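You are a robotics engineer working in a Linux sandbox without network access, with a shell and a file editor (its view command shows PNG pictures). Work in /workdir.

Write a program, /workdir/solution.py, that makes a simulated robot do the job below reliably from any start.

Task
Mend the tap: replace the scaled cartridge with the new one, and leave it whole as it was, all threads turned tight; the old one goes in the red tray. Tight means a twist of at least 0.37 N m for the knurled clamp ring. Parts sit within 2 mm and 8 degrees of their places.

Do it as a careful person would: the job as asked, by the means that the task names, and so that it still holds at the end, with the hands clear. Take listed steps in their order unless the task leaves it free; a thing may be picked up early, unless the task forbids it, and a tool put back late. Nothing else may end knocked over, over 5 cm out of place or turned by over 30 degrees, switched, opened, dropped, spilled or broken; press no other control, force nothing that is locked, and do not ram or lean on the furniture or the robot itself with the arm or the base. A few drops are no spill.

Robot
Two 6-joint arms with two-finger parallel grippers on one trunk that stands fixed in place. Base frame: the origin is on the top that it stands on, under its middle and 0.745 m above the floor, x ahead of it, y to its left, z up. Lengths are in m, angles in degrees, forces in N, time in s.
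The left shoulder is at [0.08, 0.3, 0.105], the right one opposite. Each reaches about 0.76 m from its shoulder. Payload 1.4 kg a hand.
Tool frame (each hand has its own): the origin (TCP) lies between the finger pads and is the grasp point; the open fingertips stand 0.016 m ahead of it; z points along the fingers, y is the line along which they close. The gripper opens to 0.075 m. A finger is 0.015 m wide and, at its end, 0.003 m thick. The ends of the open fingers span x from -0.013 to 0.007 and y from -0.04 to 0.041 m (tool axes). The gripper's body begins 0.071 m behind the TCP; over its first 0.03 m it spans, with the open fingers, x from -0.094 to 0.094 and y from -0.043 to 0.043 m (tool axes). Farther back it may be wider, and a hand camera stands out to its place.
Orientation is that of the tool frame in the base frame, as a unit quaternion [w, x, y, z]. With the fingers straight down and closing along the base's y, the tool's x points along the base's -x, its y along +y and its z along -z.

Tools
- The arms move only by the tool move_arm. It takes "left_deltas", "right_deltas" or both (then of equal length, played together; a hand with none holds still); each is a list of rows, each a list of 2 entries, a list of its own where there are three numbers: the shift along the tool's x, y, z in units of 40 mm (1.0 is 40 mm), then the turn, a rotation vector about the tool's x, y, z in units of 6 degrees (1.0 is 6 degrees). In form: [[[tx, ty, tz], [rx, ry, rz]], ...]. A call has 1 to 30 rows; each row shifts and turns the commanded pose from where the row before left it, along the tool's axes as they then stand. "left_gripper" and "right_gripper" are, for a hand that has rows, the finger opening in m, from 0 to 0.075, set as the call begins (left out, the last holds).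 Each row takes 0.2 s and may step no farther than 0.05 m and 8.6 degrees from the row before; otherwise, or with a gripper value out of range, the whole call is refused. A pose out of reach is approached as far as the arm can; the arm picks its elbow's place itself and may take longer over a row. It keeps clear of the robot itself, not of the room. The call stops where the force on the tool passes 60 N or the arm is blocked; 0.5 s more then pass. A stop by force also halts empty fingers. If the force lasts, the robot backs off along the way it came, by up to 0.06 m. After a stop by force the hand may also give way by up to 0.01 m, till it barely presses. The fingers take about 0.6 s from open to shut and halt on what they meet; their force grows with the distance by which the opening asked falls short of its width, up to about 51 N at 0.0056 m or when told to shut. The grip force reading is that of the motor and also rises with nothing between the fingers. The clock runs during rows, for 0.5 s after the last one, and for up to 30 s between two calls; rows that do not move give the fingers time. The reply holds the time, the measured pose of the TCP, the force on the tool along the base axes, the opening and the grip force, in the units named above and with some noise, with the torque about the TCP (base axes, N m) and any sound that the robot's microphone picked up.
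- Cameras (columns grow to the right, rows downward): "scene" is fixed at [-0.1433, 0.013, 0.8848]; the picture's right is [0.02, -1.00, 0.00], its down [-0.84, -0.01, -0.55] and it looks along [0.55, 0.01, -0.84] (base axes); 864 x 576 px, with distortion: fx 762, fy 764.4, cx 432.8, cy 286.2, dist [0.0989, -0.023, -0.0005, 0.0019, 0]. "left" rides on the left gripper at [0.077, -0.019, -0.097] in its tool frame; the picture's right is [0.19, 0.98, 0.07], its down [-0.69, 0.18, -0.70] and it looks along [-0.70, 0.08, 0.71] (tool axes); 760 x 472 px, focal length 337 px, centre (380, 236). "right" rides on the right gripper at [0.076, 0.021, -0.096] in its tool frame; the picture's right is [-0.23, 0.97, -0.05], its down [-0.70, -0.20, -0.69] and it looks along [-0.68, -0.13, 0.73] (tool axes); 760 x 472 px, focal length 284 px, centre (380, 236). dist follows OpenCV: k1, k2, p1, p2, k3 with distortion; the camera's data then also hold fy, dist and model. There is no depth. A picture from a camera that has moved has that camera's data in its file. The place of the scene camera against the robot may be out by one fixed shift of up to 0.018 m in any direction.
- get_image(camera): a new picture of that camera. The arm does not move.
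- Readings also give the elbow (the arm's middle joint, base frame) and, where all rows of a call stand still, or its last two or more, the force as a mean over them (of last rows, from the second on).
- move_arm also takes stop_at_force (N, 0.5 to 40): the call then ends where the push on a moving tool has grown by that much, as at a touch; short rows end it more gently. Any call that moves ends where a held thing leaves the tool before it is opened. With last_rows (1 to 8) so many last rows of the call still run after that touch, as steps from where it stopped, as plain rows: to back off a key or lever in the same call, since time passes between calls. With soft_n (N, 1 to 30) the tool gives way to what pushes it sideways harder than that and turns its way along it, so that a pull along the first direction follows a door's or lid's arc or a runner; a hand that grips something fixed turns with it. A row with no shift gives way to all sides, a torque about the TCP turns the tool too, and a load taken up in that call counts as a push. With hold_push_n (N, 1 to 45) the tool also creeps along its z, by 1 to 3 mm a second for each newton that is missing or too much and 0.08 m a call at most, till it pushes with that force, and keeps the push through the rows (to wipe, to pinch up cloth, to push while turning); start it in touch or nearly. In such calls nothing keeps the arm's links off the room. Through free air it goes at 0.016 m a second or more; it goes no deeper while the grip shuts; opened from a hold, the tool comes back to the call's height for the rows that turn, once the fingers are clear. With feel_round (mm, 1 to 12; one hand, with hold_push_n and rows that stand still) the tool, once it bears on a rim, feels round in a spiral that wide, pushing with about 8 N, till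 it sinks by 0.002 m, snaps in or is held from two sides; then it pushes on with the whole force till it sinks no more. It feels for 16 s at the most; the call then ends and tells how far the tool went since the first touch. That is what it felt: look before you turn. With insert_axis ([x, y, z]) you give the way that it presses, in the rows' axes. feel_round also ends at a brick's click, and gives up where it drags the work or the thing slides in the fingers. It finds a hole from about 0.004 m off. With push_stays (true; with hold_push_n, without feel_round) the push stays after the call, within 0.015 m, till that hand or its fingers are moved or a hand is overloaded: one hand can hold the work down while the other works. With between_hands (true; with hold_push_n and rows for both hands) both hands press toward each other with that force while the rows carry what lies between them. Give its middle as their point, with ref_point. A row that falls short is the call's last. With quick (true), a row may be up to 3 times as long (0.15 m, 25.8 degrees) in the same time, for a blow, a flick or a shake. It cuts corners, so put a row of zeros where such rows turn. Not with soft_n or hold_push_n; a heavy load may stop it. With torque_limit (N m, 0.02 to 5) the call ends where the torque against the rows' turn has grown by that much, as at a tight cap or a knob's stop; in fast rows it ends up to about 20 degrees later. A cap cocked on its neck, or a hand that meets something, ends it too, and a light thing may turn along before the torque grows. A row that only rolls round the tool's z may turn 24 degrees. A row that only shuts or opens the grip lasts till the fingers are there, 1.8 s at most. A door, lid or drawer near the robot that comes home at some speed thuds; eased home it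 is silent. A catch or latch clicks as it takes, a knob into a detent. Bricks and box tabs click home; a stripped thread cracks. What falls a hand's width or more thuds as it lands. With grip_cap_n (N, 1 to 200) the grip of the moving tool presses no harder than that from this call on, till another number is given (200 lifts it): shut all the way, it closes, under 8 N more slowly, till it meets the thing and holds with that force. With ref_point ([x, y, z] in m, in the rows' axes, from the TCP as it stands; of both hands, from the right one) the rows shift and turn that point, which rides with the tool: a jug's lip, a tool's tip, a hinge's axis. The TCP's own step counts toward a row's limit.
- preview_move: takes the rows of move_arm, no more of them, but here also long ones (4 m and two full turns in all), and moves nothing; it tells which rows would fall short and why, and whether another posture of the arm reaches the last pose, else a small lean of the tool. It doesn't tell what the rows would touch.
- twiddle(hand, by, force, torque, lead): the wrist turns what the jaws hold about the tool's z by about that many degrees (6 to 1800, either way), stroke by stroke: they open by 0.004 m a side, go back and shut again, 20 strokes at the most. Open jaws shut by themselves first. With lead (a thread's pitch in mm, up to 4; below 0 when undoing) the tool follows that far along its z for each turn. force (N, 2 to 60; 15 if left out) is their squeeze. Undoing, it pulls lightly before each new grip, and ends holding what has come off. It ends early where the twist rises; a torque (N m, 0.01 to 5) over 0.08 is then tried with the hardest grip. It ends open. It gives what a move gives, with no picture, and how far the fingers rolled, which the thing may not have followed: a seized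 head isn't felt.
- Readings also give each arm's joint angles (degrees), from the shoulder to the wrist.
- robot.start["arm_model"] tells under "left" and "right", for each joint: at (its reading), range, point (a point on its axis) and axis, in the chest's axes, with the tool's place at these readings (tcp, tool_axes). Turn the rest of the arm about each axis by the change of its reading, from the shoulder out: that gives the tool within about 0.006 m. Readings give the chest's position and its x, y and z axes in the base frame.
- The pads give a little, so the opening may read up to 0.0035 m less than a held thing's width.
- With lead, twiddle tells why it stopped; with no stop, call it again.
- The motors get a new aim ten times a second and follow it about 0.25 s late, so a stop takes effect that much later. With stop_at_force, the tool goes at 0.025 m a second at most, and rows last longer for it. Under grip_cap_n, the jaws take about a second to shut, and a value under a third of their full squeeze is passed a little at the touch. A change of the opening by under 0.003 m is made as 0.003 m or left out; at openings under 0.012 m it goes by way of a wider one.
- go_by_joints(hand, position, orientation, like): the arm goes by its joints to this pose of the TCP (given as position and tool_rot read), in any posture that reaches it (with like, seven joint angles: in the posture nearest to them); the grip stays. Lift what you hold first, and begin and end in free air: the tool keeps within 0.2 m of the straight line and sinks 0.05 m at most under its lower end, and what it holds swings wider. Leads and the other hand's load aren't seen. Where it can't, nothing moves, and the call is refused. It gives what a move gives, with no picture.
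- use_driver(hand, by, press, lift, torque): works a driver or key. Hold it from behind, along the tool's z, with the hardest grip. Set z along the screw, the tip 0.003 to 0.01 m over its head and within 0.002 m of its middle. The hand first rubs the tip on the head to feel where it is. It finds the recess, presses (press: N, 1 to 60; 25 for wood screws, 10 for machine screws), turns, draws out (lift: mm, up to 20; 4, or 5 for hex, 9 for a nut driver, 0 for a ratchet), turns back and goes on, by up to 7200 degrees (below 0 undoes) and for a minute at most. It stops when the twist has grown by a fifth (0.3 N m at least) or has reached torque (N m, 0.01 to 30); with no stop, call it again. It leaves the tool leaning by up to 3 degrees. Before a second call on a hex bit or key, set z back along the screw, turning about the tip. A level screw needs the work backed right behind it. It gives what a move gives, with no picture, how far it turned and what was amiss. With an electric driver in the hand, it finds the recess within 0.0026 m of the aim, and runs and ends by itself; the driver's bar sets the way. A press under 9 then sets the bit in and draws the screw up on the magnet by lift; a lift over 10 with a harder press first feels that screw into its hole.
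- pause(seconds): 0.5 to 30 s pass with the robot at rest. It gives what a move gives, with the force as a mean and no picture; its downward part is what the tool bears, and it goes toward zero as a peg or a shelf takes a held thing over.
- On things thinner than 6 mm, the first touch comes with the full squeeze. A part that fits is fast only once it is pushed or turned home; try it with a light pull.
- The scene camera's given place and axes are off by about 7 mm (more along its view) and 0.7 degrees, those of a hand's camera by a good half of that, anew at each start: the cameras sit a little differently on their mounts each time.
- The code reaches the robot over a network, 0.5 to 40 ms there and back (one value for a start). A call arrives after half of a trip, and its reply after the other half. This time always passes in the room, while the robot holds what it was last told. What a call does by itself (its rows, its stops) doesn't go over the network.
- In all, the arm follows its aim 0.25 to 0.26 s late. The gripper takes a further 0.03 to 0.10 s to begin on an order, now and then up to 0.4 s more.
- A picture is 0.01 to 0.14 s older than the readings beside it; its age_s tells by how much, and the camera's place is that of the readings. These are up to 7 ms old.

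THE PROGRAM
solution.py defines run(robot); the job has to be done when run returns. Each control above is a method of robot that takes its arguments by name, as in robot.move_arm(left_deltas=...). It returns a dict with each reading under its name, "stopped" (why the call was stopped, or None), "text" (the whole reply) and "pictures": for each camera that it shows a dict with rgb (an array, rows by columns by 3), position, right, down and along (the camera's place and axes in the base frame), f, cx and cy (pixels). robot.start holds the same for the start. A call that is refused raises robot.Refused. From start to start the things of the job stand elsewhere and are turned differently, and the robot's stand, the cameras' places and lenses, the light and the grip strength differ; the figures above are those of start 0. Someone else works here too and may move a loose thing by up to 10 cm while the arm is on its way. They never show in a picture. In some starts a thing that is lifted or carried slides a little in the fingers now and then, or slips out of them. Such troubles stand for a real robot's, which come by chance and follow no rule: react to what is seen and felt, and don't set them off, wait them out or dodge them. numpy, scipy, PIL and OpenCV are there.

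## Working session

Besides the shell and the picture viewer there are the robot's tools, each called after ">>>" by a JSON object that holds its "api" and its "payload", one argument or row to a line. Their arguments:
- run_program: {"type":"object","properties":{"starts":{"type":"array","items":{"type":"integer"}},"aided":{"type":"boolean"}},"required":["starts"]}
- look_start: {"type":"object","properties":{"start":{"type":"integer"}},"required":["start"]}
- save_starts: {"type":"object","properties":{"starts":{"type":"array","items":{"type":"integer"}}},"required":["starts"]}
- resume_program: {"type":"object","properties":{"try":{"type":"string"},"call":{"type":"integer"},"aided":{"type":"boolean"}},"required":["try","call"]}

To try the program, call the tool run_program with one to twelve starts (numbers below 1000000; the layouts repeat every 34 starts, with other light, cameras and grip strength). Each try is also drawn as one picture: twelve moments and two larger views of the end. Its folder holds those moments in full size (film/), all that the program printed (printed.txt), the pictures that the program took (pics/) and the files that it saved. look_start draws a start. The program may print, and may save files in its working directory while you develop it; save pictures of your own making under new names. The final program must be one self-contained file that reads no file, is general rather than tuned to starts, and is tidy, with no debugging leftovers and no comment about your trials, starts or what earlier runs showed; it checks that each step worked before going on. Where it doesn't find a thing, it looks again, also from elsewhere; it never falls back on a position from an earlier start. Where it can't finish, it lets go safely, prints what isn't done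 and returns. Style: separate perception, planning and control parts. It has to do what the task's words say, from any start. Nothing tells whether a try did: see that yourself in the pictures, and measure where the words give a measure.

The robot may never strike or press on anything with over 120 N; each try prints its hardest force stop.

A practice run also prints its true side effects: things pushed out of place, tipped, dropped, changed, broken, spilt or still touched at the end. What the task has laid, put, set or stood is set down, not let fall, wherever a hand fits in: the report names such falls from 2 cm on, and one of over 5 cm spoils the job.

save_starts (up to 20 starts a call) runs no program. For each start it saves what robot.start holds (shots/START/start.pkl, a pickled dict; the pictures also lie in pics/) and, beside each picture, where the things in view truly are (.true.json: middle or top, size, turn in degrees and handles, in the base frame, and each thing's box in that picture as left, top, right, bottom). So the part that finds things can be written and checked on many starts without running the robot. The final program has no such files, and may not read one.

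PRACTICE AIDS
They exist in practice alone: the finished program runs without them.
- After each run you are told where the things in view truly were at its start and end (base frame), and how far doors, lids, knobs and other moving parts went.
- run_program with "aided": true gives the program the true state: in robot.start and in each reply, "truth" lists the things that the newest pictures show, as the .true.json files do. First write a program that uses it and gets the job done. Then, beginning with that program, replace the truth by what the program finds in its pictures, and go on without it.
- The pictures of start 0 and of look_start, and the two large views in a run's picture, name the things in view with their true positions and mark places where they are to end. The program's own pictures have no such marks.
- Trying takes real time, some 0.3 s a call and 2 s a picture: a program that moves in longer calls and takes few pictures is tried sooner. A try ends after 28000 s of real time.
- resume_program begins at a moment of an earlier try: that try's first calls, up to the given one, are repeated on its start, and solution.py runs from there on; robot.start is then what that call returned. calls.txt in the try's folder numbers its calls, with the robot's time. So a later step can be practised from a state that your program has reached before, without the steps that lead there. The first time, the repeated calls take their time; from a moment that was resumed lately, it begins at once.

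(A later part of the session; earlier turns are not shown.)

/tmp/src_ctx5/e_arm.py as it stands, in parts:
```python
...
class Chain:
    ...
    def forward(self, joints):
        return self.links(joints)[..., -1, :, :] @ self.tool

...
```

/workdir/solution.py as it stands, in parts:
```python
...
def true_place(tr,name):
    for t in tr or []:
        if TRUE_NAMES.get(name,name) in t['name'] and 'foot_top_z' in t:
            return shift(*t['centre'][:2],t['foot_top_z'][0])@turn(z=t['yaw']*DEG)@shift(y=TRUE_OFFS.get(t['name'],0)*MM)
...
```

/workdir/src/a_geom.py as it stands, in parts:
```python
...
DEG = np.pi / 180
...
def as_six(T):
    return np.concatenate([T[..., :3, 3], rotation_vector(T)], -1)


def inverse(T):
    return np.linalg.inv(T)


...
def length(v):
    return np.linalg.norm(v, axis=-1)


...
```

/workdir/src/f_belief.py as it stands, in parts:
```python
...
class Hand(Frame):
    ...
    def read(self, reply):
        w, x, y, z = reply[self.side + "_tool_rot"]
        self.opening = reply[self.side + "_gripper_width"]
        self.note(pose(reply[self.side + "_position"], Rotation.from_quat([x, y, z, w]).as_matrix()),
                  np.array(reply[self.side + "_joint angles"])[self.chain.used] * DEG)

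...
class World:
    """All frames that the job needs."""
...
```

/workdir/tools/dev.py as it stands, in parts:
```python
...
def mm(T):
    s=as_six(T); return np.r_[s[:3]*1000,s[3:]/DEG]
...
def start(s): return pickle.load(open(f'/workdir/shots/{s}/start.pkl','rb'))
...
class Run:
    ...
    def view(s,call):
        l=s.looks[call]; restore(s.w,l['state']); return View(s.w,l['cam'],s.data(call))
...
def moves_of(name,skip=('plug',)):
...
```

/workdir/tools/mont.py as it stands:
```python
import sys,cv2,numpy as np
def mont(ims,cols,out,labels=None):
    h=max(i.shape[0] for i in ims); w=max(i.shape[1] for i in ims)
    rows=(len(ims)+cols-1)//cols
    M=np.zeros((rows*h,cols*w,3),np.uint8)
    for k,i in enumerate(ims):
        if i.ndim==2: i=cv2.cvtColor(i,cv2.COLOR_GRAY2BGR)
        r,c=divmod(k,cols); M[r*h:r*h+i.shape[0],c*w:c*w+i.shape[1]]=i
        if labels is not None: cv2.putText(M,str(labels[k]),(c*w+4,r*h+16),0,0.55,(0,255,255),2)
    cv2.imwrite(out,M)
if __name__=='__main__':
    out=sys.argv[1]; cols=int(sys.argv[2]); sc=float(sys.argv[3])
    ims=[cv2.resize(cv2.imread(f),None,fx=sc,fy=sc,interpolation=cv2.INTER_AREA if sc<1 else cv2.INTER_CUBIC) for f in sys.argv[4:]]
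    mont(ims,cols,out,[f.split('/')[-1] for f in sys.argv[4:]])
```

>>> {"api": "run_program", "payload": {
  "starts": [16,17,18,19,20,21,22,23],
  "aided": true
}}

```text
start 16: the program ran to its end; ended at 537 s after 372 calls; force stops 0; side effects: none; picture: runs/026_start16/film.png
truly, at the start (base frame, m): spare basin mixer middle [0.224, 0.116, 0.058], turned -93.0 degrees; new cartridge middle [0.184, 0.3, 0.036], turned 81.0 degrees; dome cover middle [0.256, 0.114, 0.118], turned -93.0 degrees; mixer lever middle [0.223, 0.116, 0.155], turned -93.0 degrees; lever plug middle [0.256, 0.114, 0.165], turned -93.0 degrees; red tray top [0.288, -0.066, 0.002], turned -64.0 degrees; mixer leaflet middle [0.525, 0.254, 0.13], turned -93.0 degrees; grey spares tray middle [0.286, 0.325, 0.004], turned -99.0 degrees; orange t-shirt middle [0.499, -0.118, 0.02], its own corners (two of the hem, then the upper outer ends) [[0.551, -0.098, 0.001], [0.495, -0.124, -0.001], [0.47, -0.054, -0.001], [0.536, -0.235, -0.001]], the middle of its top edge [0.452, -0.15, 0.0], 22% lying open; red tray middle [0.288, -0.066, 0.012], turned -64.0 degrees
truly, at the end (base frame, m): spare basin mixer middle [0.224, 0.116, 0.058], turned -93.0 degrees; dome cover middle [0.256, 0.114, 0.118], turned -93.0 degrees; mixer lever middle [0.223, 0.116, 0.155], turned -93.0 degrees; lever plug middle [0.256, 0.114, 0.165], turned -93.0 degrees; scaled cartridge middle [0.286, -0.087, 0.036], turned -160.0 degrees; red tray top [0.288, -0.066, 0.002], turned -64.0 degrees; grey spares tray middle [0.286, 0.325, 0.004], turned -99.0 degrees; mixer leaflet middle [0.525, 0.254, 0.13], turned -93.0 degrees; red tray middle [0.288, -0.066, 0.012], turned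 -64.0 degrees; orange t-shirt middle [0.499, -0.118, 0.02], its own corners (two of the hem, then the upper outer ends) [[0.551, -0.098, 0.001], [0.495, -0.124, -0.001], [0.47, -0.054, -0.001], [0.536, -0.235, -0.001]], the middle of its top edge [0.452, -0.15, 0.0], 22% lying open
The tap is mended.

start 17: the program ran to its end; ended at 821 s after 526 calls; force stops 0; side effects: none; picture: runs/026_start17/film.png
truly, at the start (base frame, m): spare basin mixer middle [0.333, 0.207, 0.057], turned -60.0 degrees; new cartridge middle [0.228, 0.434, 0.035], turned -124.0 degrees; dome cover middle [0.36, 0.223, 0.118], turned -60.0 degrees; mixer lever middle [0.332, 0.207, 0.154], turned -60.0 degrees; lever plug middle [0.36, 0.223, 0.164], turned -60.0 degrees; red tray top [0.366, 0.034, 0.001], turned -83.0 degrees; mixer leaflet middle [0.579, 0.438, 0.13], turned -86.0 degrees; grey spares tray middle [0.302, 0.49, 0.003], turned -101.0 degrees; red tray middle [0.366, 0.034, 0.011], turned -83.0 degrees; orange t-shirt middle [0.59, 0.051, 0.019], its own corners (two of the hem, then the upper outer ends) [[0.638, 0.08, 0.0], [0.587, 0.045, -0.001], [0.552, 0.109, -0.002], [0.646, -0.058, -0.001]], the middle of its top edge [0.549, 0.012, -0.001], 22% lying open
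truly, at the end (base frame, m): spare basin mixer middle [0.332, 0.207, 0.057], turned -60.0 degrees; dome cover middle [0.36, 0.223, 0.118], turned -60.0 degrees; mixer lever middle [0.332, 0.206, 0.154], turned -59.0 degrees; lever plug middle [0.36, 0.223, 0.164], turned -59.0 degrees; scaled cartridge middle [0.363, 0.026, 0.035], turned -140.0 degrees; red tray top [0.366, 0.034, 0.001], turned -83.0 degrees; grey spares tray middle [0.302, 0.491, 0.003], turned -101.0 degrees; mixer leaflet middle [0.579, 0.438, 0.13], turned -86.0 degrees; red tray middle [0.366, 0.034, 0.011], turned -83.0 degrees
Trouble: stopped in row 4 (right hand): the arm was blocked (hand on something outside); the commanded pose is now the measured one
The tap is mended.

start 18: the program ran to its end; ended at 543 s after 362 calls; force stops 0; side effects: none; picture: runs/026_start18/film.png
truly, at the start (base frame, m): spare basin mixer middle [0.344, 0.099, 0.06], turned -70.0 degrees; new cartridge middle [0.267, 0.272, 0.038], turned -50.0 degrees; dome cover middle [0.374, 0.11, 0.12], turned -70.0 degrees; mixer lever middle [0.343, 0.099, 0.157], turned -70.0 degrees; lever plug middle [0.374, 0.11, 0.166], turned -70.0 degrees; red tray top [0.363, -0.061, 0.004], turned -79.0 degrees; grey spares tray middle [0.323, 0.32, 0.006], turned -85.0 degrees; mixer leaflet middle [0.559, 0.392, 0.132], turned -83.0 degrees; red tray middle [0.363, -0.061, 0.014], turned -79.0 degrees; orange t-shirt middle [0.603, -0.042, 0.021], its own corners (two of the hem, then the upper outer ends) [[0.65, -0.014, 0.003], [0.6, -0.049, 0.001], [0.564, 0.015, 0.001], [0.659, -0.152, 0.001]], the middle of its top edge [0.562, -0.082, 0.001], 22% lying open
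truly, at the end (base frame, m): spare basin mixer middle [0.346, 0.099, 0.06], turned -69.0 degrees; dome cover middle [0.376, 0.111, 0.12], turned -69.0 degrees; mixer lever middle [0.345, 0.099, 0.157], turned -69.0 degrees; lever plug middle [0.376, 0.111, 0.166], turned -69.0 degrees; grey spares tray middle [0.323, 0.32, 0.006], turned -85.0 degrees; mixer leaflet middle [0.559, 0.392, 0.132], turned -83.0 degrees; red tray middle [0.363, -0.061, 0.014], turned -79.0 degrees
The tap is mended.

start 19: the program ran to its end; ended at 540 s after 396 calls; force stops 0; side effects: none; picture: runs/026_start19/film.png
truly, at the start (base frame, m): spare basin mixer middle [0.172, 0.058, 0.057], turned -101.0 degrees; new cartridge middle [0.2, 0.252, 0.035], turned 65.0 degrees; dome cover middle [0.203, 0.052, 0.118], turned -101.0 degrees; mixer lever middle [0.171, 0.059, 0.154], turned -101.0 degrees; lever plug middle [0.203, 0.052, 0.164], turned -101.0 degrees; red tray top [0.244, -0.146, 0.001], turned -88.0 degrees; orange t-shirt middle [0.462, -0.167, 0.019], its own corners (two of the hem, then the upper outer ends) [[0.514, -0.149, 0.0], [0.457, -0.173, -0.001], [0.435, -0.103, -0.002], [0.495, -0.286, -0.001]], the middle of its top edge [0.413, -0.198, -0.001], 22% lying open; grey spares tray middle [0.26, 0.293, 0.003], turned -91.0 degrees; mixer leaflet middle [0.515, 0.153, 0.13], turned -91.0 degrees; red tray middle [0.244, -0.146, 0.011], turned -88.0 degrees
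truly, at the end (base frame, m): spare basin mixer middle [0.171, 0.058, 0.057], turned -99.0 degrees; dome cover middle [0.203, 0.053, 0.118], turned -99.0 degrees; mixer lever middle [0.17, 0.058, 0.154], turned -99.0 degrees; lever plug middle [0.203, 0.053, 0.164], turned -99.0 degrees; scaled cartridge middle [0.242, -0.158, 0.035], turned -59.0 degrees; red tray top [0.244, -0.146, 0.001], turned -88.0 degrees; grey spares tray middle [0.26, 0.293, 0.003], turned -91.0 degrees; red tray middle [0.244, -0.146, 0.011], turned -88.0 degrees; orange t-shirt middle [0.462, -0.167, 0.019], its own corners (two of the hem, then the upper outer ends) [[0.514, -0.149, 0.0], [0.457, -0.173, -0.001], [0.435, -0.103, -0.002], [0.495, -0.286, -0.001]], the middle of its top edge [0.413, -0.198, -0.001], 22% lying open; mixer leaflet middle [0.515, 0.153, 0.13], turned -91.0 degrees
The tap is mended.

start 20: the program ran to its end; ended at 566 s after 403 calls; force stops 0; side effects: none; picture: runs/026_start20/film.png
truly, at the start (base frame, m): spare basin mixer middle [0.195, 0.093, 0.051], turned -128.0 degrees; new cartridge middle [0.348, 0.2, 0.029], turned 61.0 degrees; dome cover middle [0.221, 0.073, 0.112], turned -128.0 degrees; mixer lever middle [0.194, 0.094, 0.148], turned -128.0 degrees; lever plug middle [0.221, 0.073, 0.158], turned -128.0 degrees; red tray top [0.153, -0.119, -0.005], turned -101.0 degrees; orange t-shirt middle [0.321, -0.289, 0.013], its own corners (two of the hem, then the upper outer ends) [[0.374, -0.305, -0.006], [0.314, -0.291, -0.007], [0.338, -0.221, -0.008], [0.278, -0.404, -0.007]], the middle of its top edge [0.264, -0.285, -0.007], 22% lying open; grey spares tray middle [0.408, 0.19, -0.003], turned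 -140.0 degrees; red tray middle [0.153, -0.119, 0.005], turned -101.0 degrees; mixer leaflet middle [0.622, 0.01, 0.124], turned -131.0 degrees
truly, at the end (base frame, m): spare basin mixer middle [0.195, 0.093, 0.051], turned -128.0 degrees; dome cover middle [0.221, 0.074, 0.112], turned -124.0 degrees; mixer lever middle [0.194, 0.094, 0.148], turned -128.0 degrees; lever plug middle [0.221, 0.074, 0.158], turned -128.0 degrees; scaled cartridge middle [0.156, -0.104, 0.029], turned -180.0 degrees; red tray top [0.153, -0.119, -0.005], turned -101.0 degrees; orange t-shirt middle [0.321, -0.289, 0.013], its own corners (two of the hem, then the upper outer ends) [[0.374, -0.305, -0.006], [0.314, -0.291, -0.007], [0.338, -0.221, -0.008], [0.278, -0.404, -0.007]], the middle of its top edge [0.264, -0.285, -0.007], 22% lying open; grey spares tray middle [0.408, 0.19, -0.003], turned -140.0 degrees; red tray middle [0.153, -0.119, 0.005], turned -101.0 degrees
The tap is mended.

start 21: the program ran to its end; ended at 658 s after 465 calls; force stops 0; side effects: none; picture: runs/026_start21/film.png
truly, at the start (base frame, m): spare basin mixer middle [0.182, 0.027, 0.057], turned -120.0 degrees; new cartridge middle [0.176, 0.214, 0.035], turned 131.0 degrees; dome cover middle [0.21, 0.011, 0.118], turned -120.0 degrees; mixer lever middle [0.181, 0.028, 0.154], turned -120.0 degrees; lever plug middle [0.21, 0.011, 0.164], turned -120.0 degrees; red tray middle [0.33, -0.201, 0.011], turned -89.0 degrees; grey spares tray middle [0.261, 0.25, 0.003], turned -84.0 degrees; orange t-shirt middle [0.53, -0.192, 0.019], its own corners (two of the hem, then the upper outer ends) [[0.581, -0.169, 0.0], [0.526, -0.198, -0.001], [0.498, -0.13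, -0.002], [0.573, -0.307, -0.001]], the middle of its top edge [0.485, -0.226, -0.001], 22% lying open; mixer leaflet middle [0.541, 0.133, 0.13], turned -92.0 degrees
truly, at the end (base frame, m): spare basin mixer middle [0.182, 0.028, 0.057], turned -120.0 degrees; dome cover middle [0.21, 0.012, 0.118], turned -120.0 degrees; mixer lever middle [0.181, 0.028, 0.154], turned -119.0 degrees; lever plug middle [0.21, 0.012, 0.164], turned -119.0 degrees; scaled cartridge middle [0.326, -0.202, 0.035], turned -160.0 degrees; red tray top [0.33, -0.201, 0.001], turned -89.0 degrees; grey spares tray middle [0.261, 0.25, 0.003], turned -84.0 degrees; red tray middle [0.33, -0.201, 0.011], turned -89.0 degrees; orange t-shirt middle [0.53, -0.192, 0.019], its own corners (two of the hem, then the upper outer ends) [[0.581, -0.169, 0.0], [0.526, -0.198, -0.001], [0.498, -0.13, -0.002], [0.573, -0.307, -0.001]], the middle of its top edge [0.485, -0.226, -0.001], 22% lying open; mixer leaflet middle [0.541, 0.133, 0.13], turned -92.0 degrees
Trouble: the new cartridge does not sit in its place
The tap is mended.

start 22: the program ran to its end; ended at 859 s after 390 calls; force stops 0; side effects: none; picture: runs/026_start22/film.png
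truly, at the start (base frame, m): spare basin mixer middle [0.272, 0.201, 0.06], turned -89.0 degrees; new cartridge middle [0.248, 0.4, 0.038], turned 51.0 degrees; dome cover middle [0.304, 0.202, 0.12], turned -89.0 degrees; mixer lever middle [0.271, 0.201, 0.157], turned -89.0 degrees; lever plug middle [0.304, 0.202, 0.167], turned -89.0 degrees; red tray top [0.298, 0.016, 0.004], turned -90.0 degrees; mixer leaflet middle [0.559, 0.358, 0.132], turned -92.0 degrees; grey spares tray middle [0.304, 0.427, 0.006], turned -108.0 degrees; orange t-shirt middle [0.518, -0.027, 0.022], its own corners (two of the hem, then the upper outer ends) [[0.57, -0.006, 0.003], [0.514, -0.033, 0.001], [0.489, 0.036, 0.001], [0.557, -0.144, 0.001]], the middle of its top edge [0.471, -0.06, 0.002], 22% lying open; red tray middle [0.298, 0.016, 0.014], turned -90.0 degrees
truly, at the end (base frame, m): spare basin mixer middle [0.272, 0.201, 0.06], turned -89.0 degrees; new cartridge middle [0.248, 0.4, 0.038], turned 51.0 degrees; knurled clamp ring middle [0.304, 0.202, 0.118], turned -89.0 degrees; dome cover middle [0.304, 0.202, 0.12], turned -86.0 degrees; mixer lever middle [0.34, 0.378, 0.021], turned -40.0 degrees; lever plug middle [0.361, 0.404, 0.03], turned -40.0 degrees; scaled cartridge middle [0.303, 0.202, 0.12], turned -89.0 degrees; red tray top [0.298, 0.016, 0.004], turned -90.0 degrees; grey spares tray middle [0.304, 0.427, 0.006], turned -108.0 degrees; mixer leaflet middle [0.562, 0.358, 0.132], turned -92.0 degrees; red tray middle [0.298, 0.016, 0.014], turned -90.0 degrees; orange t-shirt middle [0.518, -0.027, 0.022], its own corners (two of the hem, then the upper outer ends) [[0.57, -0.006, 0.003], [0.514, -0.033, 0.001], [0.489, 0.036, 0.001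], [0.557, -0.144, 0.001]], the middle of its top edge [0.471, -0.06, 0.002], 22% lying open
Trouble: the dome slipped out of the fingers
Trouble: the dome cannot be found
Trouble: the dome cannot be found
Trouble: the dome cannot be found
Trouble: the dome cannot be found
Trouble: the dome cannot be found
Trouble: the dome cannot be found
Trouble: the dome cannot be found
Stopped: the dome cannot be found
Not done: take off the dome; unscrew the clamp ring; move the old cartridge to the red tray; fit the new cartridge; screw the clamp ring tight; put on the dome; put on the lever

start 23: the program ran to its end; ended at 504 s after 358 calls; force stops 0; side effects: none; picture: runs/026_start23/film.png
truly, at the start (base frame, m): spare basin mixer middle [0.246, 0.108, 0.052], turned -92.0 degrees; new cartridge middle [0.381, 0.271, 0.03], turned -11.0 degrees; dome cover middle [0.278, 0.106, 0.113], turned -92.0 degrees; mixer lever middle [0.245, 0.108, 0.149], turned -92.0 degrees; lever plug middle [0.278, 0.106, 0.159], turned -92.0 degrees; orange t-shirt middle [0.38, -0.238, 0.014], its own corners (two of the hem, then the upper outer ends) [[0.434, -0.251, -0.005], [0.373, -0.24, -0.006], [0.393, -0.17, -0.007], [0.343, -0.355, -0.006]], the middle of its top edge [0.323, -0.237, -0.006], 22% lying open; grey spares tray middle [0.461, 0.243, -0.002], turned -130.0 degrees; red tray middle [0.171, -0.111, 0.006], turned -123.0 degrees; mixer leaflet middle [0.666, 0.086, 0.125], turned -131.0 degrees
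truly, at the end (base frame, m): spare basin mixer middle [0.246, 0.108, 0.052], turned -92.0 degrees; dome cover middle [0.278, 0.106, 0.113], turned -91.0 degrees; mixer lever middle [0.245, 0.108, 0.149], turned -92.0 degrees; lever plug middle [0.278, 0.106, 0.159], turned -92.0 degrees; scaled cartridge middle [0.172, -0.108, 0.03], turned -159.0 degrees; orange t-shirt middle [0.38, -0.238, 0.014], its own corners (two of the hem, then the upper outer ends) [[0.434, -0.251, -0.005], [0.373, -0.24, -0.006], [0.393, -0.17, -0.007], [0.343, -0.355, -0.006]], the middle of its top edge [0.323, -0.237, -0.006], 22% lying open; grey spares tray middle [0.461, 0.243, -0.002], turned -130.0 degrees; red tray middle [0.171, -0.111, 0.006], turned -123.0 degrees
The tap is mended.
```

```bash
cd /workdir; cat tools/tw.sh; for s in 16 17 18 19 20 21 23; do echo == $s; tools/tw.sh 026_start$s | cut -c1-220; done; grep '!!' runs/026_start*/say.txt | grep -v "torque\|twist" | cut -c1-200; grep END runs/026*/say.txt
```

```text
#!/bin/bash
# twist_ring summary
awk '/>twist_ring/{on=1; printf "\n%s: ",$1; next} on&&/gripper/{on=0} on&&/\. move/{gsub(/ +/," "); gsub(/\.[0-9] /," "); gsub(/\.[0-9]\]/,"]"); sub(/.*\. move /,""); sub(/ w[0-9.]+ g[0-9]+ F /,""); sub(/ [0-9]+ \[/,"["); if($0~/^r/) sub(/ Tz.*/,""); printf "%s; ",$0}' /workdir/runs/$1/say.txt; echo
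== 16

271: r[246 65 30][2 4 25]; l[251 115 128][1 -1 1] Tz0.22 ; l[252 115 128][1 -0 2] Tz0.26 ; l[251 115 128][-1 0 -1] Tz0.32 ; l[251 115 128][-1 1 -0] Tz0.45 ; l[251 115 128][-4 -0 -1] Tz0.52 ; l[251 115 128][-4 -1 0] Tz0.5
== 17

258: r[350 191 51][-4 -4 1]; l[360 217 137][-1 1 -22] Tz0.05 ## stops so far: 1; r[346 186 37][0 1 22]; 
404: r[342 185 30][0 2 26]; l[356 220 138][-3 -2 -0] Tz0.36 ## stops so far: 1; l[356 218 139][-1 -1 1] Tz0.36 ## stops so far: 1; l[356 218 139][4 0 2] Tz0.35 ## stops so far: 1; l[356 218 138][-2 2 1] Tz0.44 ## stops s
== 18

264: r[383 52 23][-1 1 27]; l[374 109 131][-0 2 1] Tz0.23 ; l[374 109 131][-1 1 -0] Tz0.30 ; l[374 109 131][0 1 1] Tz0.34 ; l[374 108 131][2 -2 -0] Tz0.61 ; l[374 108 131][1 0 0] Tz0.56 ; l[374 109 131][-1 1 0] Tz0.01 ; 
== 19

277: r[192 3 34][0 3 26]; l[202 60 128][0 -1 -1] Tz0.12 ; l[202 60 128][-1 1 -2] Tz0.27 ; l[202 60 128][-0 -1 -1] Tz0.49 ; l[202 60 129][3 2 0] Tz0.52 ; l[202 60 128][0 -1 0] Tz0.63 ; l[202 60 128][1 1 1] Tz-0.05 ; r[193
== 20

278: r[219 30 24][-1 3 27]; l[213 71 124][2 -4 2] Tz0.19 ; l[214 71 124][-2 -0 1] Tz0.32 ; l[214 71 124][-1 0 1] Tz0.45 ; l[213 71 124][-0 -1 2] Tz0.46 ; l[213 71 124][-0 -0 -1] Tz0.51 ; l[214 71 124][-2 -0 -1] Tz0.60 ; 
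== 21

359: r[205 -38 28][2 3 26]; l[207 9 132][-0 -1 1] Tz0.26 ; l[205 8 132][-1 1 0] Tz0.25 ; l[206 9 132][-0 1 3] Tz0.36 ; l[205 8 132][-0 1 0] Tz0.48 ; l[206 9 132][-1 1 2] Tz0.65 ; l[205 8 132][2 -1 2] Tz0.65 ; l[206 9 132
== 23

253: r[259 63 19][-1 2 28]; l[279 108 123][-3 -0 1] Tz0.27 ; l[279 108 123][-1 -0 0] Tz0.40 ; l[278 108 123][1 -2 1] Tz0.44 ; l[278 107 123][2 -1 0] Tz0.40 ; l[279 108 123][-2 0 1] Tz0.57 ; l[278 107 123][-0 2 -1] Tz0.47
runs/026_start17/say.txt: 259   412         . move r 4  [350.2 191.7 51.8] w0.0 g44 F [-4 -4 1] Tz0.05 !! stopped in row 4 (right hand): the arm was blocked (hand on something outside); the commanded 
runs/026_start17/say.txt: 261   414         !! TROUBLE Stopped stopped in row 4 (right hand): the arm was blocked (hand on something outside); the commanded pose is now the measured one
runs/026_start21/say.txt: 220   329       !! TROUBLE Trouble the new cartridge does not sit in its place
runs/026_start22/say.txt:  53    76         . move l 1  [317.5 201.2 144.4] w0.0 g40 F [-0 -1 -0] Tz-0.03 !! stopped in row 1 (left hand): the held thing left the tool; the commanded pose is now the m
runs/026_start22/say.txt:  55    78         !! TROUBLE Dropped the dome slipped out of the fingers
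runs/026_start22/say.txt: 101   194       !! TROUBLE Trouble the dome cannot be found
runs/026_start22/say.txt: 147   303       !! TROUBLE Trouble the dome cannot be found
runs/026_start22/say.txt: 194   411       !! TROUBLE Trouble the dome cannot be found
runs/026_start22/say.txt: 238   508       !! TROUBLE Trouble the dome cannot be found
runs/026_start22/say.txt: 293   630       !! TROUBLE Trouble the dome cannot be found
runs/026_start22/say.txt: 335   731         !! TROUBLE Unreachable no reachable pose to look from
runs/026_start22/say.txt: 342   746       !! TROUBLE Trouble the dome cannot be found
runs/026_start22/say.txt: 389   855       !! TROUBLE Trouble the dome cannot be found
runs/026_start16/say.txt: 372   536 END cpu 72
runs/026_start17/say.txt: 526   822 END cpu 91
runs/026_start18/say.txt: 362   543 END cpu 79
runs/026_start19/say.txt: 396   540 END cpu 75
runs/026_start20/say.txt: 403   566 END cpu 81
runs/026_start21/say.txt: 465   658 END cpu 88
runs/026_start22/say.txt: 390   859 END cpu 443
runs/026_start23/say.txt: 358   504 END cpu 67
```

```bash
cd /workdir && cat tools/s.sh; W=170 tools/s.sh 026_start17 232 275; echo; W=190 tools/s.sh 026_start21 196 222
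```

```text
#!/bin/bash
# s.sh RUN FROM TO [grep]
awk -v a=${2:-0} -v b=${3:-99999} '$1>=a && $1<=b' /workdir/runs/$1/say.txt | grep -E -- "${4:-.}" | sed -E "s/ +/ /g; s/\{'grip_cap_n': 200, /{/; s/'(left|right)_gripper': ([0-9.]{1,5})[0-9]*/\2/; s/^ ?([0-9]+) [0-9]+ /\1 /; s/-0\.0 /0 /g; s/ 0\.0 / 0 /g; s/\. move //; s/ True / /" | cut -c1-${W:-170}
232 l 1 [363.8 218.5 135.3] w49.5 g18 F [5 -2 2] Tz0.02 
233 l 1 {0.069} [362.1 218.4 134.1] w68.6 g0 F [1 -0 0] Tz-0.01 
233 >grip_ring 2.261 0.2793 0.00161 22
234 l 22 [360.3 214.1 135.2] w68.6 g0 F [0 -0 0] Tz-0.04 
235 see l tap 0.62/0.62 n379 d[-0.8 0.3 -0.7 0 0.2 -0.0] err[-19 -1 3 0]
235 see l clamp ring 0.65/0.65 n157 d[0.1 -0.2 -0.3 -0.1 -0.2 -0.0] ontap[0.0 -0.1 1.2 -0.1 -0.2 0.0] TRUE[0 0 2 0 0 148]
236 l 1 {'grip_cap_n': 22, 0.0} [360.2 214.7 135.0] w49.5 g18 F [-0 -0 1] Tz-0.04 
237 l 22 {'torque_limit': 0.2} [363.1 218.1 134.1] w49.2 g17 F [-2 -0 1] Tz0.07 
237 bear miss [-0.8 0.4 -0.4 0.6 -0.1 0.6] 
238 l 1 [363.6 218.3 134.7] w49.2 g17 F [2 -1 0] Tz-0.02 
239 l 1 {0.069} [363.5 218.1 134.6] w69.3 g0 F [2 -0 0] Tz0.01 
239 >grip_ring 2.261 0.2793 0.0009042 22
240 l 22 [361.5 214.8 135.2] w69.3 g0 F [-4 2 -2] Tz-0.04 
241 see l tap 0.62/0.62 n378 d[-1.4 -0.1 -0.5 -0.1 0.2 0.0] err[-19 -1 3 0]
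241 see l clamp ring 0.65/0.66 n157 d[0.2 -0.1 -0.1 -0.2 -0.1 -0.0] ontap[0.1 0 0.6 -0.2 -0.1 0.0] TRUE[0 0 1 0 0 -21]
242 l 1 [358.9 214.9 134.9] w69.3 g0 F [-0 0 0] Tz-0.02 
243 l 1 {'grip_cap_n': 22, 0.0} [359.8 214.6 134.2] w49.5 g18 F [-1 1 -1] Tz0.02 
244 l 22 {'torque_limit': 0.2} [363.1 215.8 133.2] w49.5 g17 F [-1 0 1] Tz0.03 
244 bear miss [-0.5 -2.1 -0.8 0.2 0 0.1] 
245 l 1 [363.0 215.5 132.9] w49.5 g18 F [-4 1 0] Tz0.00 
246 l 1 {0.069} [363.0 215.1 133.2] w68.6 g0 F [-0 1 0] Tz-0.01 
246 >grip_ring 2.261 0.2793 0.0001965 22
247 l 22 [359.3 212.2 134.1] w68.6 g0 F [3 0 0] Tz-0.02 
248 see l tap 0.61/0.61 n368 d[-0.3 -0.7 -0.6 0 0.1 -0.1] err[-19 -1 3 0]
248 see l clamp ring 0.64/0.64 n155 d[0.1 -0.4 -0.3 -0.1 -0.2 -0.0] ontap[0.0 -0.1 -0.4 -0.1 -0.1 0.0] TRUE[0 0 0 0 0 169]
249 l 1 {'grip_cap_n': 22, 0.0} [359.8 213.5 133.8] w49.5 g18 F [-2 -0 -1] Tz0.00 
250 l 22 {'torque_limit': 0.2} [359.3 215.8 135.7] w48.8 g17 F [-1 2 0] Tz-0.25 !! stopped in row 10 (left hand): the torque grew by the amount asked; the commanded pose 
251 . go_b l 0 [359.6 216.6 135.6] w48.8 g18 F [-2 -0 -1] Tz0.06 
252 . go_b r 0 [354.1 190.1 50.4] w0.0 g45 F [2 1 1] Tz0.00 
252 bear miss [2.3 -3.0 2.0 0.3 0.3 109.4] 
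253 l 1 {0.069} [359.3 215.9 135.6] w69.0 g0 F [-0 -1 -1] Tz0.02 
254 r 13 [350.6 186.4 37.8] w0.0 g44 F [2 -0 22] Tz0.05 
254 bear miss [-5.9 -4.1 -10.9 -1.8 1.6 0.2] 
254 >grip_ring 0.7775 0.2793 0
255 l 4 [359.4 217.0 135.1] w69.0 g0 F [2 -1 1] Tz0.07 
256 see l tap 0.51/0.51 n618 d[-0.2 2.3 0.5 0.3 -0.1 0.9] err[-19 -1 3 1]
256 see l clamp ring 0.66/0.66 n155 d[-0.5 -0.6 -0.8 0 -0.1 -0.0] ontap[-0.1 -0.1 -1.2 -0.1 0 0.0] TRUE[0 0 0 0 0 113]
257 l 1 [360.0 218.4 135.4] w69.0 g0 F [1 -0 -1] Tz-0.03 
258 l 1 {0.0} [359.9 218.0 136.1] w48.8 g58 F [1 1 0] Tz-0.08 
258 >twist_ring -0.64
259 r 4 [350.2 191.7 51.8] w0.0 g44 F [-4 -4 1] Tz0.05 !! stopped in row 4 (right hand): the arm was blocked (hand on something outside); the commanded pose is now the me
260 . go_b l 0 [359.8 217.6 136.1] w48.8 g58 F [-1 0 0] Tz0.02 ## stops so far: 1
261 . go_b r 0 [350.4 189.6 50.4] w0.0 g45 F [0 1 -1] Tz-0.04 ## stops so far: 1
261 bear miss [-5.8 -0.1 1.4 1.0 1.2 0.2] 
261 !! TROUBLE Stopped stopped in row 4 (right hand): the arm was blocked (hand on something outside); the commanded pose is now the measured one
261 >recover _
261 >get_clear
262 l 4 [360.6 217.4 137.4] w48.8 g58 F [-1 1 -22] Tz0.05 ## stops so far: 1
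262 >put_on clamp ring
262 >put_aside clamp ring
262 >take_off clamp ring
262 >hold_tap
263 r 13 [346.9 186.5 37.6] w0.0 g44 F [0 1 22] Tz0.05 ## stops so far: 1
263 bear miss [-9.7 -4.3 -10.9 -1.8 1.9 0.8] 
263 >unscrew_ring
263 >reach_ring 0.5914 0.4887 0
264 l 3 {0.075} [333.4 230.7 185.0] w74.6 g0 F [1 -1 1] Tz0.07 ## stops so far: 1
265 see l tap 0.53/0.53 n642 d[0.6 1.2 0.2 0.2 -0.1 -0.4] err[-19 -0 3 0]
266 l 4 [357.8 220.3 151.6] w74.6 g0 F [-1 1 2] Tz-0.01 ## stops so far: 1
266 >grip_ring -0.8921 0.4887 0
267 l 12 [366.7 223.9 133.6] w74.6 g0 F [-4 -1 -2] Tz0.02 ## stops so far: 1
268 see l tap 0.55/0.55 n703 d[-1.7 -1.0 -0.8 -0.2 0.2 -0.5] err[-20 0 3 -0]
268 see l clamp ring 0.69/0.69 n151 d[-0.5 0.2 -0.6 0.1 0 0.0] ontap[-0.1 0 -0.9 0.1 0.1 0.0] TRUE[0 0 0 0 0 113]
269 l 1 [365.4 223.6 132.5] w74.6 g0 F [1 0 0] Tz0.01 ## stops so far: 1
270 l 1 [365.4 223.5 132.4] w74.6 g0 F [1 -0 1] Tz-0.02 ## stops so far: 1
271 l 1 {0.0} [363.8 224.3 132.1] w49.2 g58 F [2 -1 0] Tz0.04 ## stops so far: 1
272 l 22 {'torque_limit': 0.3} [356.4 208.9 135.1] w49.2 g58 F [0 -0 -0] Tz-0.01 ## stops so far: 1
272 bear miss [1.0 -2.4 1.6 -0.4 -0.3 -1.0] 
273 l 1 [356.7 209.2 135.5] w49.2 g58 F [0 0 1] Tz-0.06 ## stops so far: 1
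274 l 1 {0.069} [356.2 209.5 135.4] w69.3 g0 F [0 -1 1] Tz0.04 ## stops so far: 1
274 >grip_ring -0.8921 0.4887 0.0007083
275 l 22 [365.7 224.1 132.7] w69.3 g0 F [-4 -1 -2] Tz0.04 ## stops so far: 1

196 see r tap 0.46/0.46 n552 d[0.3 -0.1 -0.1 -0.1 0 -0.0] err[-4 -1 1 1]
196 see r new cartridge 0.13/0.42 n65 d[-4.1 0.7 -4.4 0.5 4.0 -1.0] held[17.2 4.6 70.6 -4.1 13.2 -0.5] ontap[-3.4 1.7 36.3 -0.3 3.7 -1.3] TRUE[0 1 43 0 0 1]
197 l 2 [210.8 7.8 200.7] w8.0 g51 F [1 -2 1] Tz0.03 
198 see l tap 0.57/0.57 n476 d[0.0 -0.6 -0.4 -0.1 0 -0.0] err[-4 -1 1 1]
198 see l new cartridge 0.62/0.63 n287 d[3.7 0 3.1 -0.8 -2.5 1.3] held[16.6 0.7 67.9 -1.6 14.1 -0.2] ontap[4.2 1.6 41.1 -0.4 -2.2 1.1] TRUE[2 1 45 0 0 2]
199 see r tap 0.46/0.47 n552 d[0.3 0 0 -0.1 -0.1 -0.0] err[-3 -1 1 0]
199 see r new cartridge 0.17/0.38 n58 d[-5.7 -3.0 -4.5 0.2 5.4 -1.4] held[20.4 6.9 71.2 -7.0 13.7 -0.8] ontap[-1.5 -1.6 36.4 -0.2 3.2 -0.3] TRUE[2 1 45 0 0 2]
200 l 1 [213.7 9.3 202.6] w8.0 g51 F [2 -3 2] Tz0.04 
201 l 1 [213.4 9.3 201.6] w8.0 g51 F [-0 2 -3] Tz-0.02 
201 >start_on new cartridge 0
202 l 4 [213.1 10.5 191.9] w8.0 g52 F [1 -2 2] Tz0.00 
202 bear miss [-0.2 1.5 -3.6 0.9 0.3 0.1] ontap[-2.0 -1.8 27.8 -0.7 0.7 0.1]
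202 >push_home new cartridge
203 l 3 [212.5 12.7 186.2] w8.0 g50 F [-1 1 2] Tz-0.01 
203 bear miss [-0.6 2.3 -0.6 0.4 0.2 0.0] ontap[-4.1 -3.9 22.3 -1.0 0.9 0.1]
204 l 2 [211.8 12.3 186.0] w8.0 g51 F [2 -1 8] Tz-0.03 
204 bear miss [-1.4 1.9 4.8 -0.1 -0.1 -0.1] ontap[-3.0 -3.7 22.1 -0.6 0.6 -0.0]
205 l 9 [214.7 12.7 176.4] w8.4 g51 F [-0 -3 7] Tz0.11 
205 bear miss [1.5 2.7 -4.5 0.6 0.3 0.5] ontap[-5.5 -2.4 12.7 -1.2 1.1 0.6]
206 l 3 [213.6 12.7 176.2] w8.4 g51 F [0 -3 11] Tz0.15 
206 bear miss [0.3 2.5 4.8 -0.1 -0.2 0.5] ontap[-4.5 -2.4 12.5 -0.5 0.7 0.6]
207 l 9 [213.5 12.6 175.4] w8.4 g51 F [-2 -0 12] Tz0.09 
207 bear miss [0.2 2.5 4.3 -0.1 -0.4 0.2] ontap[-4.6 -2.2 11.8 -0.3 0.8 0.3]
208 l 9 [213.4 12.5 174.5] w8.4 g51 F [-0 -1 17] Tz0.10 
208 bear miss [0.1 2.4 4.2 0.1 -0.5 0.2] ontap[-4.7 -2.3 10.9 -0.4 1.0 0.3]
209 l 9 [213.0 12.1 173.2] w8.4 g51 F [-1 0 19] Tz0.12 
209 bear miss [-0.3 2.0 3.8 0.1 -0.6 0.2] ontap[-4.3 -2.3 9.6 -0.2 1.0 0.3]
210 l 9 [212.1 13.0 169.2] w8.6 g51 F [-0 -3 24] Tz0.07 
210 bear miss [-1.2 3.1 1.1 0.3 -0.3 0.1] ontap[-4.7 -4.1 5.8 -0.6 1.0 0.2]
211 l 2 [212.2 12.5 166.4] w8.6 g50 F [-4 -3 26] Tz0.16 
211 bear miss [-1.1 2.6 2.3 0.4 -0.2 0.2] ontap[-4.4 -4.0 3.0 -0.8 1.1 0.3]
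212 l 3 [211.9 12.2 165.3] w8.8 g52 F [-2 -2 29] Tz0.16 
212 bear miss [-1.5 2.3 1.9 0.4 -0.2 0.1] ontap[-4.1 -4.1 1.9 -0.8 1.1 0.2]
213 l 3 [211.5 12.5 164.0] w8.8 g51 F [-3 -2 32] Tz0.16 
213 bear miss [-1.8 2.7 0.7 0.5 -0.2 -0.0] ontap[-4.3 -4.6 0.7 -0.8 1.2 0.1]
213 >let_go_on_tap new cartridge
214 l 4 [212.0 10.2 171.7] w8.8 g51 F [-2 -1 4] Tz0.08 
215 l 1 [212.1 10.3 172.1] w8.8 g51 F [-1 0 1] Tz0.03 
216 l 1 {0.028} [212.1 10.3 172.1] w27.8 g0 F [0 -1 0] Tz0.03 
217 l 3 [213.3 13.0 194.7] w27.8 g0 F [-2 1 -2] Tz0.00 
218 l 3 {0.075} [200.5 21.8 217.0] w74.2 g0 F [0 1 -0] Tz-0.01 
219 see l tap 0.58/0.58 n509 d[0.0 -0.8 0.1 0 0.1 -0.1] err[-4 -1 1 0]
219 see l new cartridge 0.61/0.62 n296 d[0.8 1.0 7.9 0.1 -2.3 2.1] ontap[0.8 0.8 16.0 0.2 -2.2 2.3] TRUE[-2 1 17 0 0 3]
220 see r tap 0.46/0.46 n552 d[0.5 -0.1 -0.3 -0.2 -0.1 -0.0] err[-3 -1 1 0]
220 see r new cartridge None n0 d[0.0 0 0 0.0 0 -0.0] ontap[0.8 0.8 16.0 0.2 -2.2 2.3] TRUE[-2 1 17 0 0 3]
220 >confirm_seated new cartridge
220 !! TROUBLE Trouble the new cartridge does not sit in its place
220 >recover _
220 >get_clear
220 >put_on new cartridge
220 >put_aside new cartridge
220 >take_off new cartridge
220 >hold_tap
221 r 1 [206.9 -37.5 30.0] w0.0 g38 F [-2 2 20] Tz-0.10 
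221 bear miss [-0.7 -5.6 -9.2 -2.2 0.7 -1.2] 
221 >grasp left new cartridge grip_to_remove
222 l 4 {0.075} [181.4 26.3 216.7] w74.2 g0 F [2 -3 3] Tz-0.07 
```

```bash
cd /workdir && W=170 tools/s.sh 026_start22 46 102 | grep -v "see . \(tap\|grey\|red\|leaf\|new\|lever\)" | grep -v "move" | head -50
```

```text
47 l 4 {0.075} [299.3 207.7 133.5] w75.0 g0 F [-0 -0 1] Tz0.02 
49 l 2 [299.6 209.1 119.6] w75.0 g0 F [2 -1 1] Tz-0.02 
49 >close_on left dome _
50 l 1 {0.0} [299.8 210.0 119.7] w54.9 g55 F [-1 -2 -1] Tz0.01 
50 >pull_off dome
51 l 2 [299.8 209.8 119.6] w54.9 g55 F [0 -2 -2] Tz0.01 
51 bear [0 0 4] miss [0.0 -0.2 -0.1 0 -0.1 0.1] ontap[-0.4 0.3 0 0.1 -0.1 0.0]
52 l 1 [301.1 209.2 124.5] w54.9 g56 F [-3 0 -3] Tz0.01 ## heard: pop
52 bear [0 0 7] miss [0.9 -0.7 5.0 -0.3 -0.3 -0.0] ontap[0.2 1.5 5.0 0.3 -0.3 0.0]
53 l 1 [317.5 201.2 144.4] w0.0 g40 F [-0 -1 -0] Tz-0.03 !! stopped in row 1 (left hand): the held thing left the tool; the commanded pose is now the measured one ## hear
54 . go_b l 0 [317.3 200.9 144.3] w0.0 g40 F [0 1 -0] Tz-0.07 
55 . go_b r 0 [310.6 154.2 41.8] w0.0 g42 F [0 1 0] Tz-0.01 
55 bear [0 0 8] miss [13.9 -6.8 23.0 -1.8 -6.0 -0.4] 
55 !! TROUBLE Dropped the dome slipped out of the fingers
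55 >recover _
55 >get_clear
56 l 4 [318.1 200.9 178.8] w0.0 g40 F [-1 1 -2] Tz0.02 
56 >rest right left
57 r 1 [310.8 153.9 41.3] w0.0 g42 F [0 0 1] Tz-0.03 
58 r 5 [312.6 116.3 87.0] w0.0 g42 F [-2 -1 -1] Tz-0.07 
59 r 15 {0.075} [297.7 -380.6 198.9] w75.0 g0 F [1 -1 2] Tz-0.07 
60 l 6 {0.075} [289.9 371.7 193.8] w75.0 g0 F [0 0 -1] Tz0.04 
60 >seek dome _ 0.25
60 >rest right left
61 search scene dome 0.24 [481 12 31 48 44 110]
61 >rest right left
62 l 6 {0.075} [226.4 244.5 157.6] w75.0 g0 F [1 1 1] Tz-0.06 
63 search left dome 0.33 [468 24 37 83 -148 -34]
63 see l dome 0.45/0.47 n155 d[30.3 -6.2 4.3 0.7 -8.1 0.4] err[153 -202 -76 -0]
63 >inspect dome
63 >rest right
64 l 10 {0.075} [394.6 18.2 92.8] w75.0 g0 F [-3 4 -1] Tz-0.01 
65 search left dome 0.23 [481 -1 31 50 -92 -93]
66 l 13 {0.075} [450.6 53.9 101.2] w75.0 g0 F [-3 1 -1] Tz0.04 
67 search left dome 0.23 [492 3 34 31 -150 -71]
68 search scene dome 0.18 [289 57 28 2 85 158]
68 >rest right left
69 l 13 {0.075} [276.0 374.7 193.0] w75.0 g0 F [2 0 1] Tz-0.06 
70 r 13 {0.075} [261.2 54.8 210.4] w75.0 g0 F [-1 -2 -2] Tz-0.02 
71 search right dome 0.29 [552 220 10 31 -9 -38]
71 see r dome 0.39/0.38 n213 d[-1.4 -2.0 9.8 2.2 -2.6 -0.0] err[243 14 -86 0]
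71 >inspect dome
71 >rest right
72 r 13 {0.075} [294.4 -374.6 197.3] w75.0 g0 F [3 -1 2] Tz-0.01 
73 l 9 {0.075} [463.7 205.6 108.7] w75.0 g0 F [2 -0 1] Tz-0.04 
74 search left dome 0.26 [537 225 27 117 1 2]
75 l 7 {0.075} [488.8 241.4 120.8] w75.0 g0 F [2 -1 1] Tz0.03 
76 search left dome 0.24 [555 169 35 33 -145 -71]
77 search scene dome 0.19 [331 54 26 -6 79 148]
77 >rest right left
```

```bash
cd /workdir && export OMP_NUM_THREADS=1 OPENBLAS_NUM_THREADS=1 && cat > /tmp/t1.py <<'E'
exec(open('/workdir/tools/dev.py').read())
import glob
r=Run('026_start22'); last=None
for c in sorted(r.looks):
    B=true_place(r.looks[c]['truth'],'leaflet')
    if B is not None and (last is None or length(B[:3,3]-last)>0.0004):
        r.view(c); print(c,B[:3,3].round(4),'err',mm(inverse(B)@r.w.leaflet.place).round(), 'tap',mm(inverse(true_place(r.looks[c]['truth'],'tap'))@r.w.tap.place).round() if true_place(r.looks[c]['truth'],'tap') is not None else ''); last=B[:3,3]
for d in sorted(glob.glob('runs/02[56]_*')):
    n=d[5:]; ms=moves_of(n); W=World(start(int(n.split('start')[1]))); out=[]
    for m in ms:
        if m['side']=='right' and 'press_tap' in m['by']:
            ch=W.right.chain; e=as_six(inverse(ch.forward(m['q']))@ch.forward(m['aims'][-1])); out.append((round(length(e[:3])*1000),round(length(e[3:])/DEG),tuple(((m['aims'][-1]-m['q'])/DEG).round().astype(int).tolist()),m['call']))
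    print(n,sorted(out)[-2:])
E
python3 /tmp/t1.py; grep -n "class Panel" -A22 src/b_shapes.py
```

```text
1 [0.54 0.36 0.  ] err [ 377. -524.    0.    0.    0.   92.] tap [ 196. -307.    0.    0.    0.   89.]
269 [0.54 0.36 0.  ] err [14. 26.  4. -0. -0. -2.] tap [ 8. 23.  1. -0.  0. -2.]
025_start1 38 -> 45 mixer lever [ -3. -12. -41.]
025_start1 60 -> 68 dome cover [  8.  -3. -46.]
025_start1 113 -> 120 knurled clamp ring [ -2.  23. -43.]
025_start1 297 -> 342 spare basin mixer [-14.  27.   0.]
025_start1 393 -> 400 dome cover [ -7.   1. -44.]
025_start1 439 -> 451 mixer lever [ 11. -31.   0.]
025_start1 458 -> 463 mixer lever [-7. -1. 19.]
134:class Panel(Loft):
135-    """A flat rectangle that shows only from its front, which faces -y."""
136-
137-    def __init__(self, x, z, frame):
138-        super().__init__([(height, *x, 0, 0.2) for height in z], frame, spacing=8)
139-
140-    def edges(self, eye):
141-        rows = super().edges(eye)
142-        rows[:, 9] *= eye[1] < -0.1 * length(eye)
143-        return rows
144-
145-
146-class Ball(Solid):
147-    """A ball that only hides what lies behind it."""
148-
149-    def __init__(self, centre, radius):
150-        super().__init__(None, None, 0)
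151-        self.centre, self.radius = centre, radius
152-
153-    def contains(self, points):
154-        return length(points - self.centre) < self.radius
155-
156-Traceback (most recent call last):
  File "/tmp/t1.py", line 10, in <module>
    for m in ms:
             ^^
TypeError: 'NoneType' object is not iterable
```

```bash
cd /workdir && export OMP_NUM_THREADS=1 OPENBLAS_NUM_THREADS=1 && cat >> tools/dev.py <<'E'
def sends_of(n):
    f=open('/workdir/runs/%s/moves.pkl'%n,'rb'); out=[]
    while 1:
        try: out.append(pickle.load(f))
        except EOFError: return out
E
cat > /tmp/t1.py <<'E'
exec(open('/workdir/tools/dev.py').read())
import glob
moves_of('026_start22')
for d in sorted(glob.glob('runs/02[56]_*')):
    n=d[5:]; ms=sends_of(n); W=World(start(int(n.split('start')[1]))); out=[]
    for m in ms:
        if m['side']=='right' and 'press_tap' in m['by']:
            ch=W.right.chain; e=as_six(inverse(ch.forward(m['q']))@ch.forward(m['aims'][-1])); out.append((round(length(e[:3])*1000),round(length(e[3:])/DEG),tuple(((m['aims'][-1]-m['q'])/DEG).round().astype(int).tolist()),m['call'],len(m['aims'])))
    print(n,sorted(out)[-2:])
E
python3 /tmp/t1.py; W=130 tools/s.sh 026_start22 255 270 'move|search'; W=130 tools/s.sh 026_start17 398 406 'move|bear'
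```

```text
025_start1 [(124, 25, (2, 4, 5, 16, 1, -3), 443, 1), (134, 27, (0, 5, 5, 15, 12, -4), 467, 10)]
025_start11 [(142, 30, (1, 5, 5, 21, 3, -4), 396, 1), (144, 30, (1, 4, 6, 21, 3, -4), 381, 5)]
025_start12 [(171, 33, (1, 7, 6, 22, 3, -4), 314, 6), (171, 33, (1, 7, 6, 22, 3, -4), 328, 1)]
025_start14 [(144, 28, (2, 5, 5, 18, 0, -3), 389, 1), (144, 28, (2, 5, 6, 18, 0, -3), 318, 12)]
025_start15 [(169, 32, (2, 7, 6, 20, 5, -4), 284, 6), (170, 32, (2, 7, 6, 20, 5, -4), 299, 1)]
025_start21 [(103, 23, (0, 4, 4, 14, 13, -5), 43, 1), (109, 24, (0, 4, 5, 14, 13, -5), 19, 8)]
025_start6 [(134, 27, (0, 6, 5, 16, 10, -4), 321, 1), (135, 27, (0, 6, 5, 16, 10, -5), 307, 5)]
025_start8 [(145, 27, (0, 7, 5, 13, 13, -4), 66, 1), (149, 27, (0, 8, 5, 13, 13, -4), 18, 11)]
026_start16 [(142, 29, (0, 6, 5, 16, 12, -4), 169, 10), (177, 36, (0, 7, 7, 21, 15, -6), 272, 4)]
026_start17 [(212, 38, (-1, 10, 8, 17, 18, -5), 405, 4), (232, 41, (0, 12, 6, 21, 18, -7), 261, 4)]
026_start18 [(133, 24, (0, 8, 5, 8, 15, -4), 27, 10), (162, 31, (0, 9, 6, 11, 20, -6), 265, 4)]
026_start19 [(122, 26, (0, 5, 5, 15, 13, -5), 272, 10), (152, 33, (0, 6, 6, 19, 16, -6), 278, 3)]
026_start20 [(116, 24, (0, 5, 5, 11, 15, -5), 17, 8), (139, 30, (0, 6, 5, 14, 20, -6), 279, 3)]
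026_start21 [(111, 24, (0, 4, 5, 13, 13, -4), 17, 8), (144, 31, (0, 5, 7, 17, 16, -6), 360, 4)]
026_start22 [(152, 28, (0, 8, 5, 13, 13, -5), 44, 1), (159, 29, (0, 8, 5, 14, 13, -4), 17, 11)]
026_start23 [(151, 30, (0, 6, 5, 18, 12, -5), 17, 11), (186, 38, (0, 8, 7, 22, 16, -6), 254, 4)]
255 search left dome 0.39 [687 297 31 6 -126 -123]
256 l 10 {0.075} [526.9 336.8 149.6] w75.0 g0 F [-7 -1 -4] Tz0.06 
257 search left dome 0.17 [646 289 26 54 35 74]
258 l 1 {0.075} [531.0 340.2 151.9] w75.0 g0 F [1 -0 1] Tz0.02 
259 search left dome 0.18 [651 284 19 50 40 64]
260 search scene dome 0.37 [595 223 34 76 -120 -33]
261 l 5 {0.075} [470.1 316.6 136.0] w75.0 g0 F [3 0 2] Tz0.02 
262 search left dome 0.25 [584 284 32 78 -15 -18]
263 l 10 {0.075} [452.9 206.2 133.9] w75.0 g0 F [2 0 1] Tz-0.01 
264 search left dome 0.24 [557 222 16 66 22 36]
265 l 8 {0.075} [269.4 377.0 194.5] w75.0 g0 F [1 -1 1] Tz0.04 
266 l 10 {0.075} [213.2 51.3 206.9] w75.0 g0 F [-1 2 -3] Tz-0.02 
267 search left dome 0.31 [569 187 8 27 -20 -77]
268 l 11 {0.075} [495.4 233.6 94.3] w75.0 g0 F [4 0 2] Tz-0.03 
269 search left dome 0.24 [585 163 40 80 -139 -41]
270 l 8 {0.075} [426.0 159.6 143.4] w75.0 g0 F [-0 0 0] Tz-0.05 
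398 bear miss [8.1 -1.5 10.6 -2.0 0 113.8] 
399 l 1 {0.069} [358.3 215.8 141.0] w69.0 g0 F [1 -0 -1] Tz-0.01 ## stops so far: 1
400 r 13 [344.3 186.1 37.3] w0.0 g44 F [-1 0 22] Tz0.14 ## stops so far: 1
400 bear miss [-12.3 -4.9 -11.0 -1.4 2.4 1.6] 
401 l 5 [356.2 218.0 139.8] w69.0 g0 F [-2 -1 -2] Tz0.02 ## stops so far: 1
403 l 1 [355.7 219.1 139.2] w69.0 g0 F [-3 -1 -2] Tz0.05 ## stops so far: 1
404 l 1 {0.0} [356.5 220.4 139.1] w49.2 g58 F [-1 -1 -0] Tz0.07 ## stops so far: 1
405 r 4 [342.3 185.6 30.0] w0.0 g44 F [0 2 26] Tz0.14 ## stops so far: 1
405 bear miss [-14.7 -6.4 -17.9 -2.8 2.7 1.4] 
406 l 1 [356.6 220.4 138.7] w49.2 g58 F [-3 -2 -0] Tz0.36 ## stops so far: 1
406 bear miss [0.0 0 -0.4 -0.1 0.1 0.2] 
```

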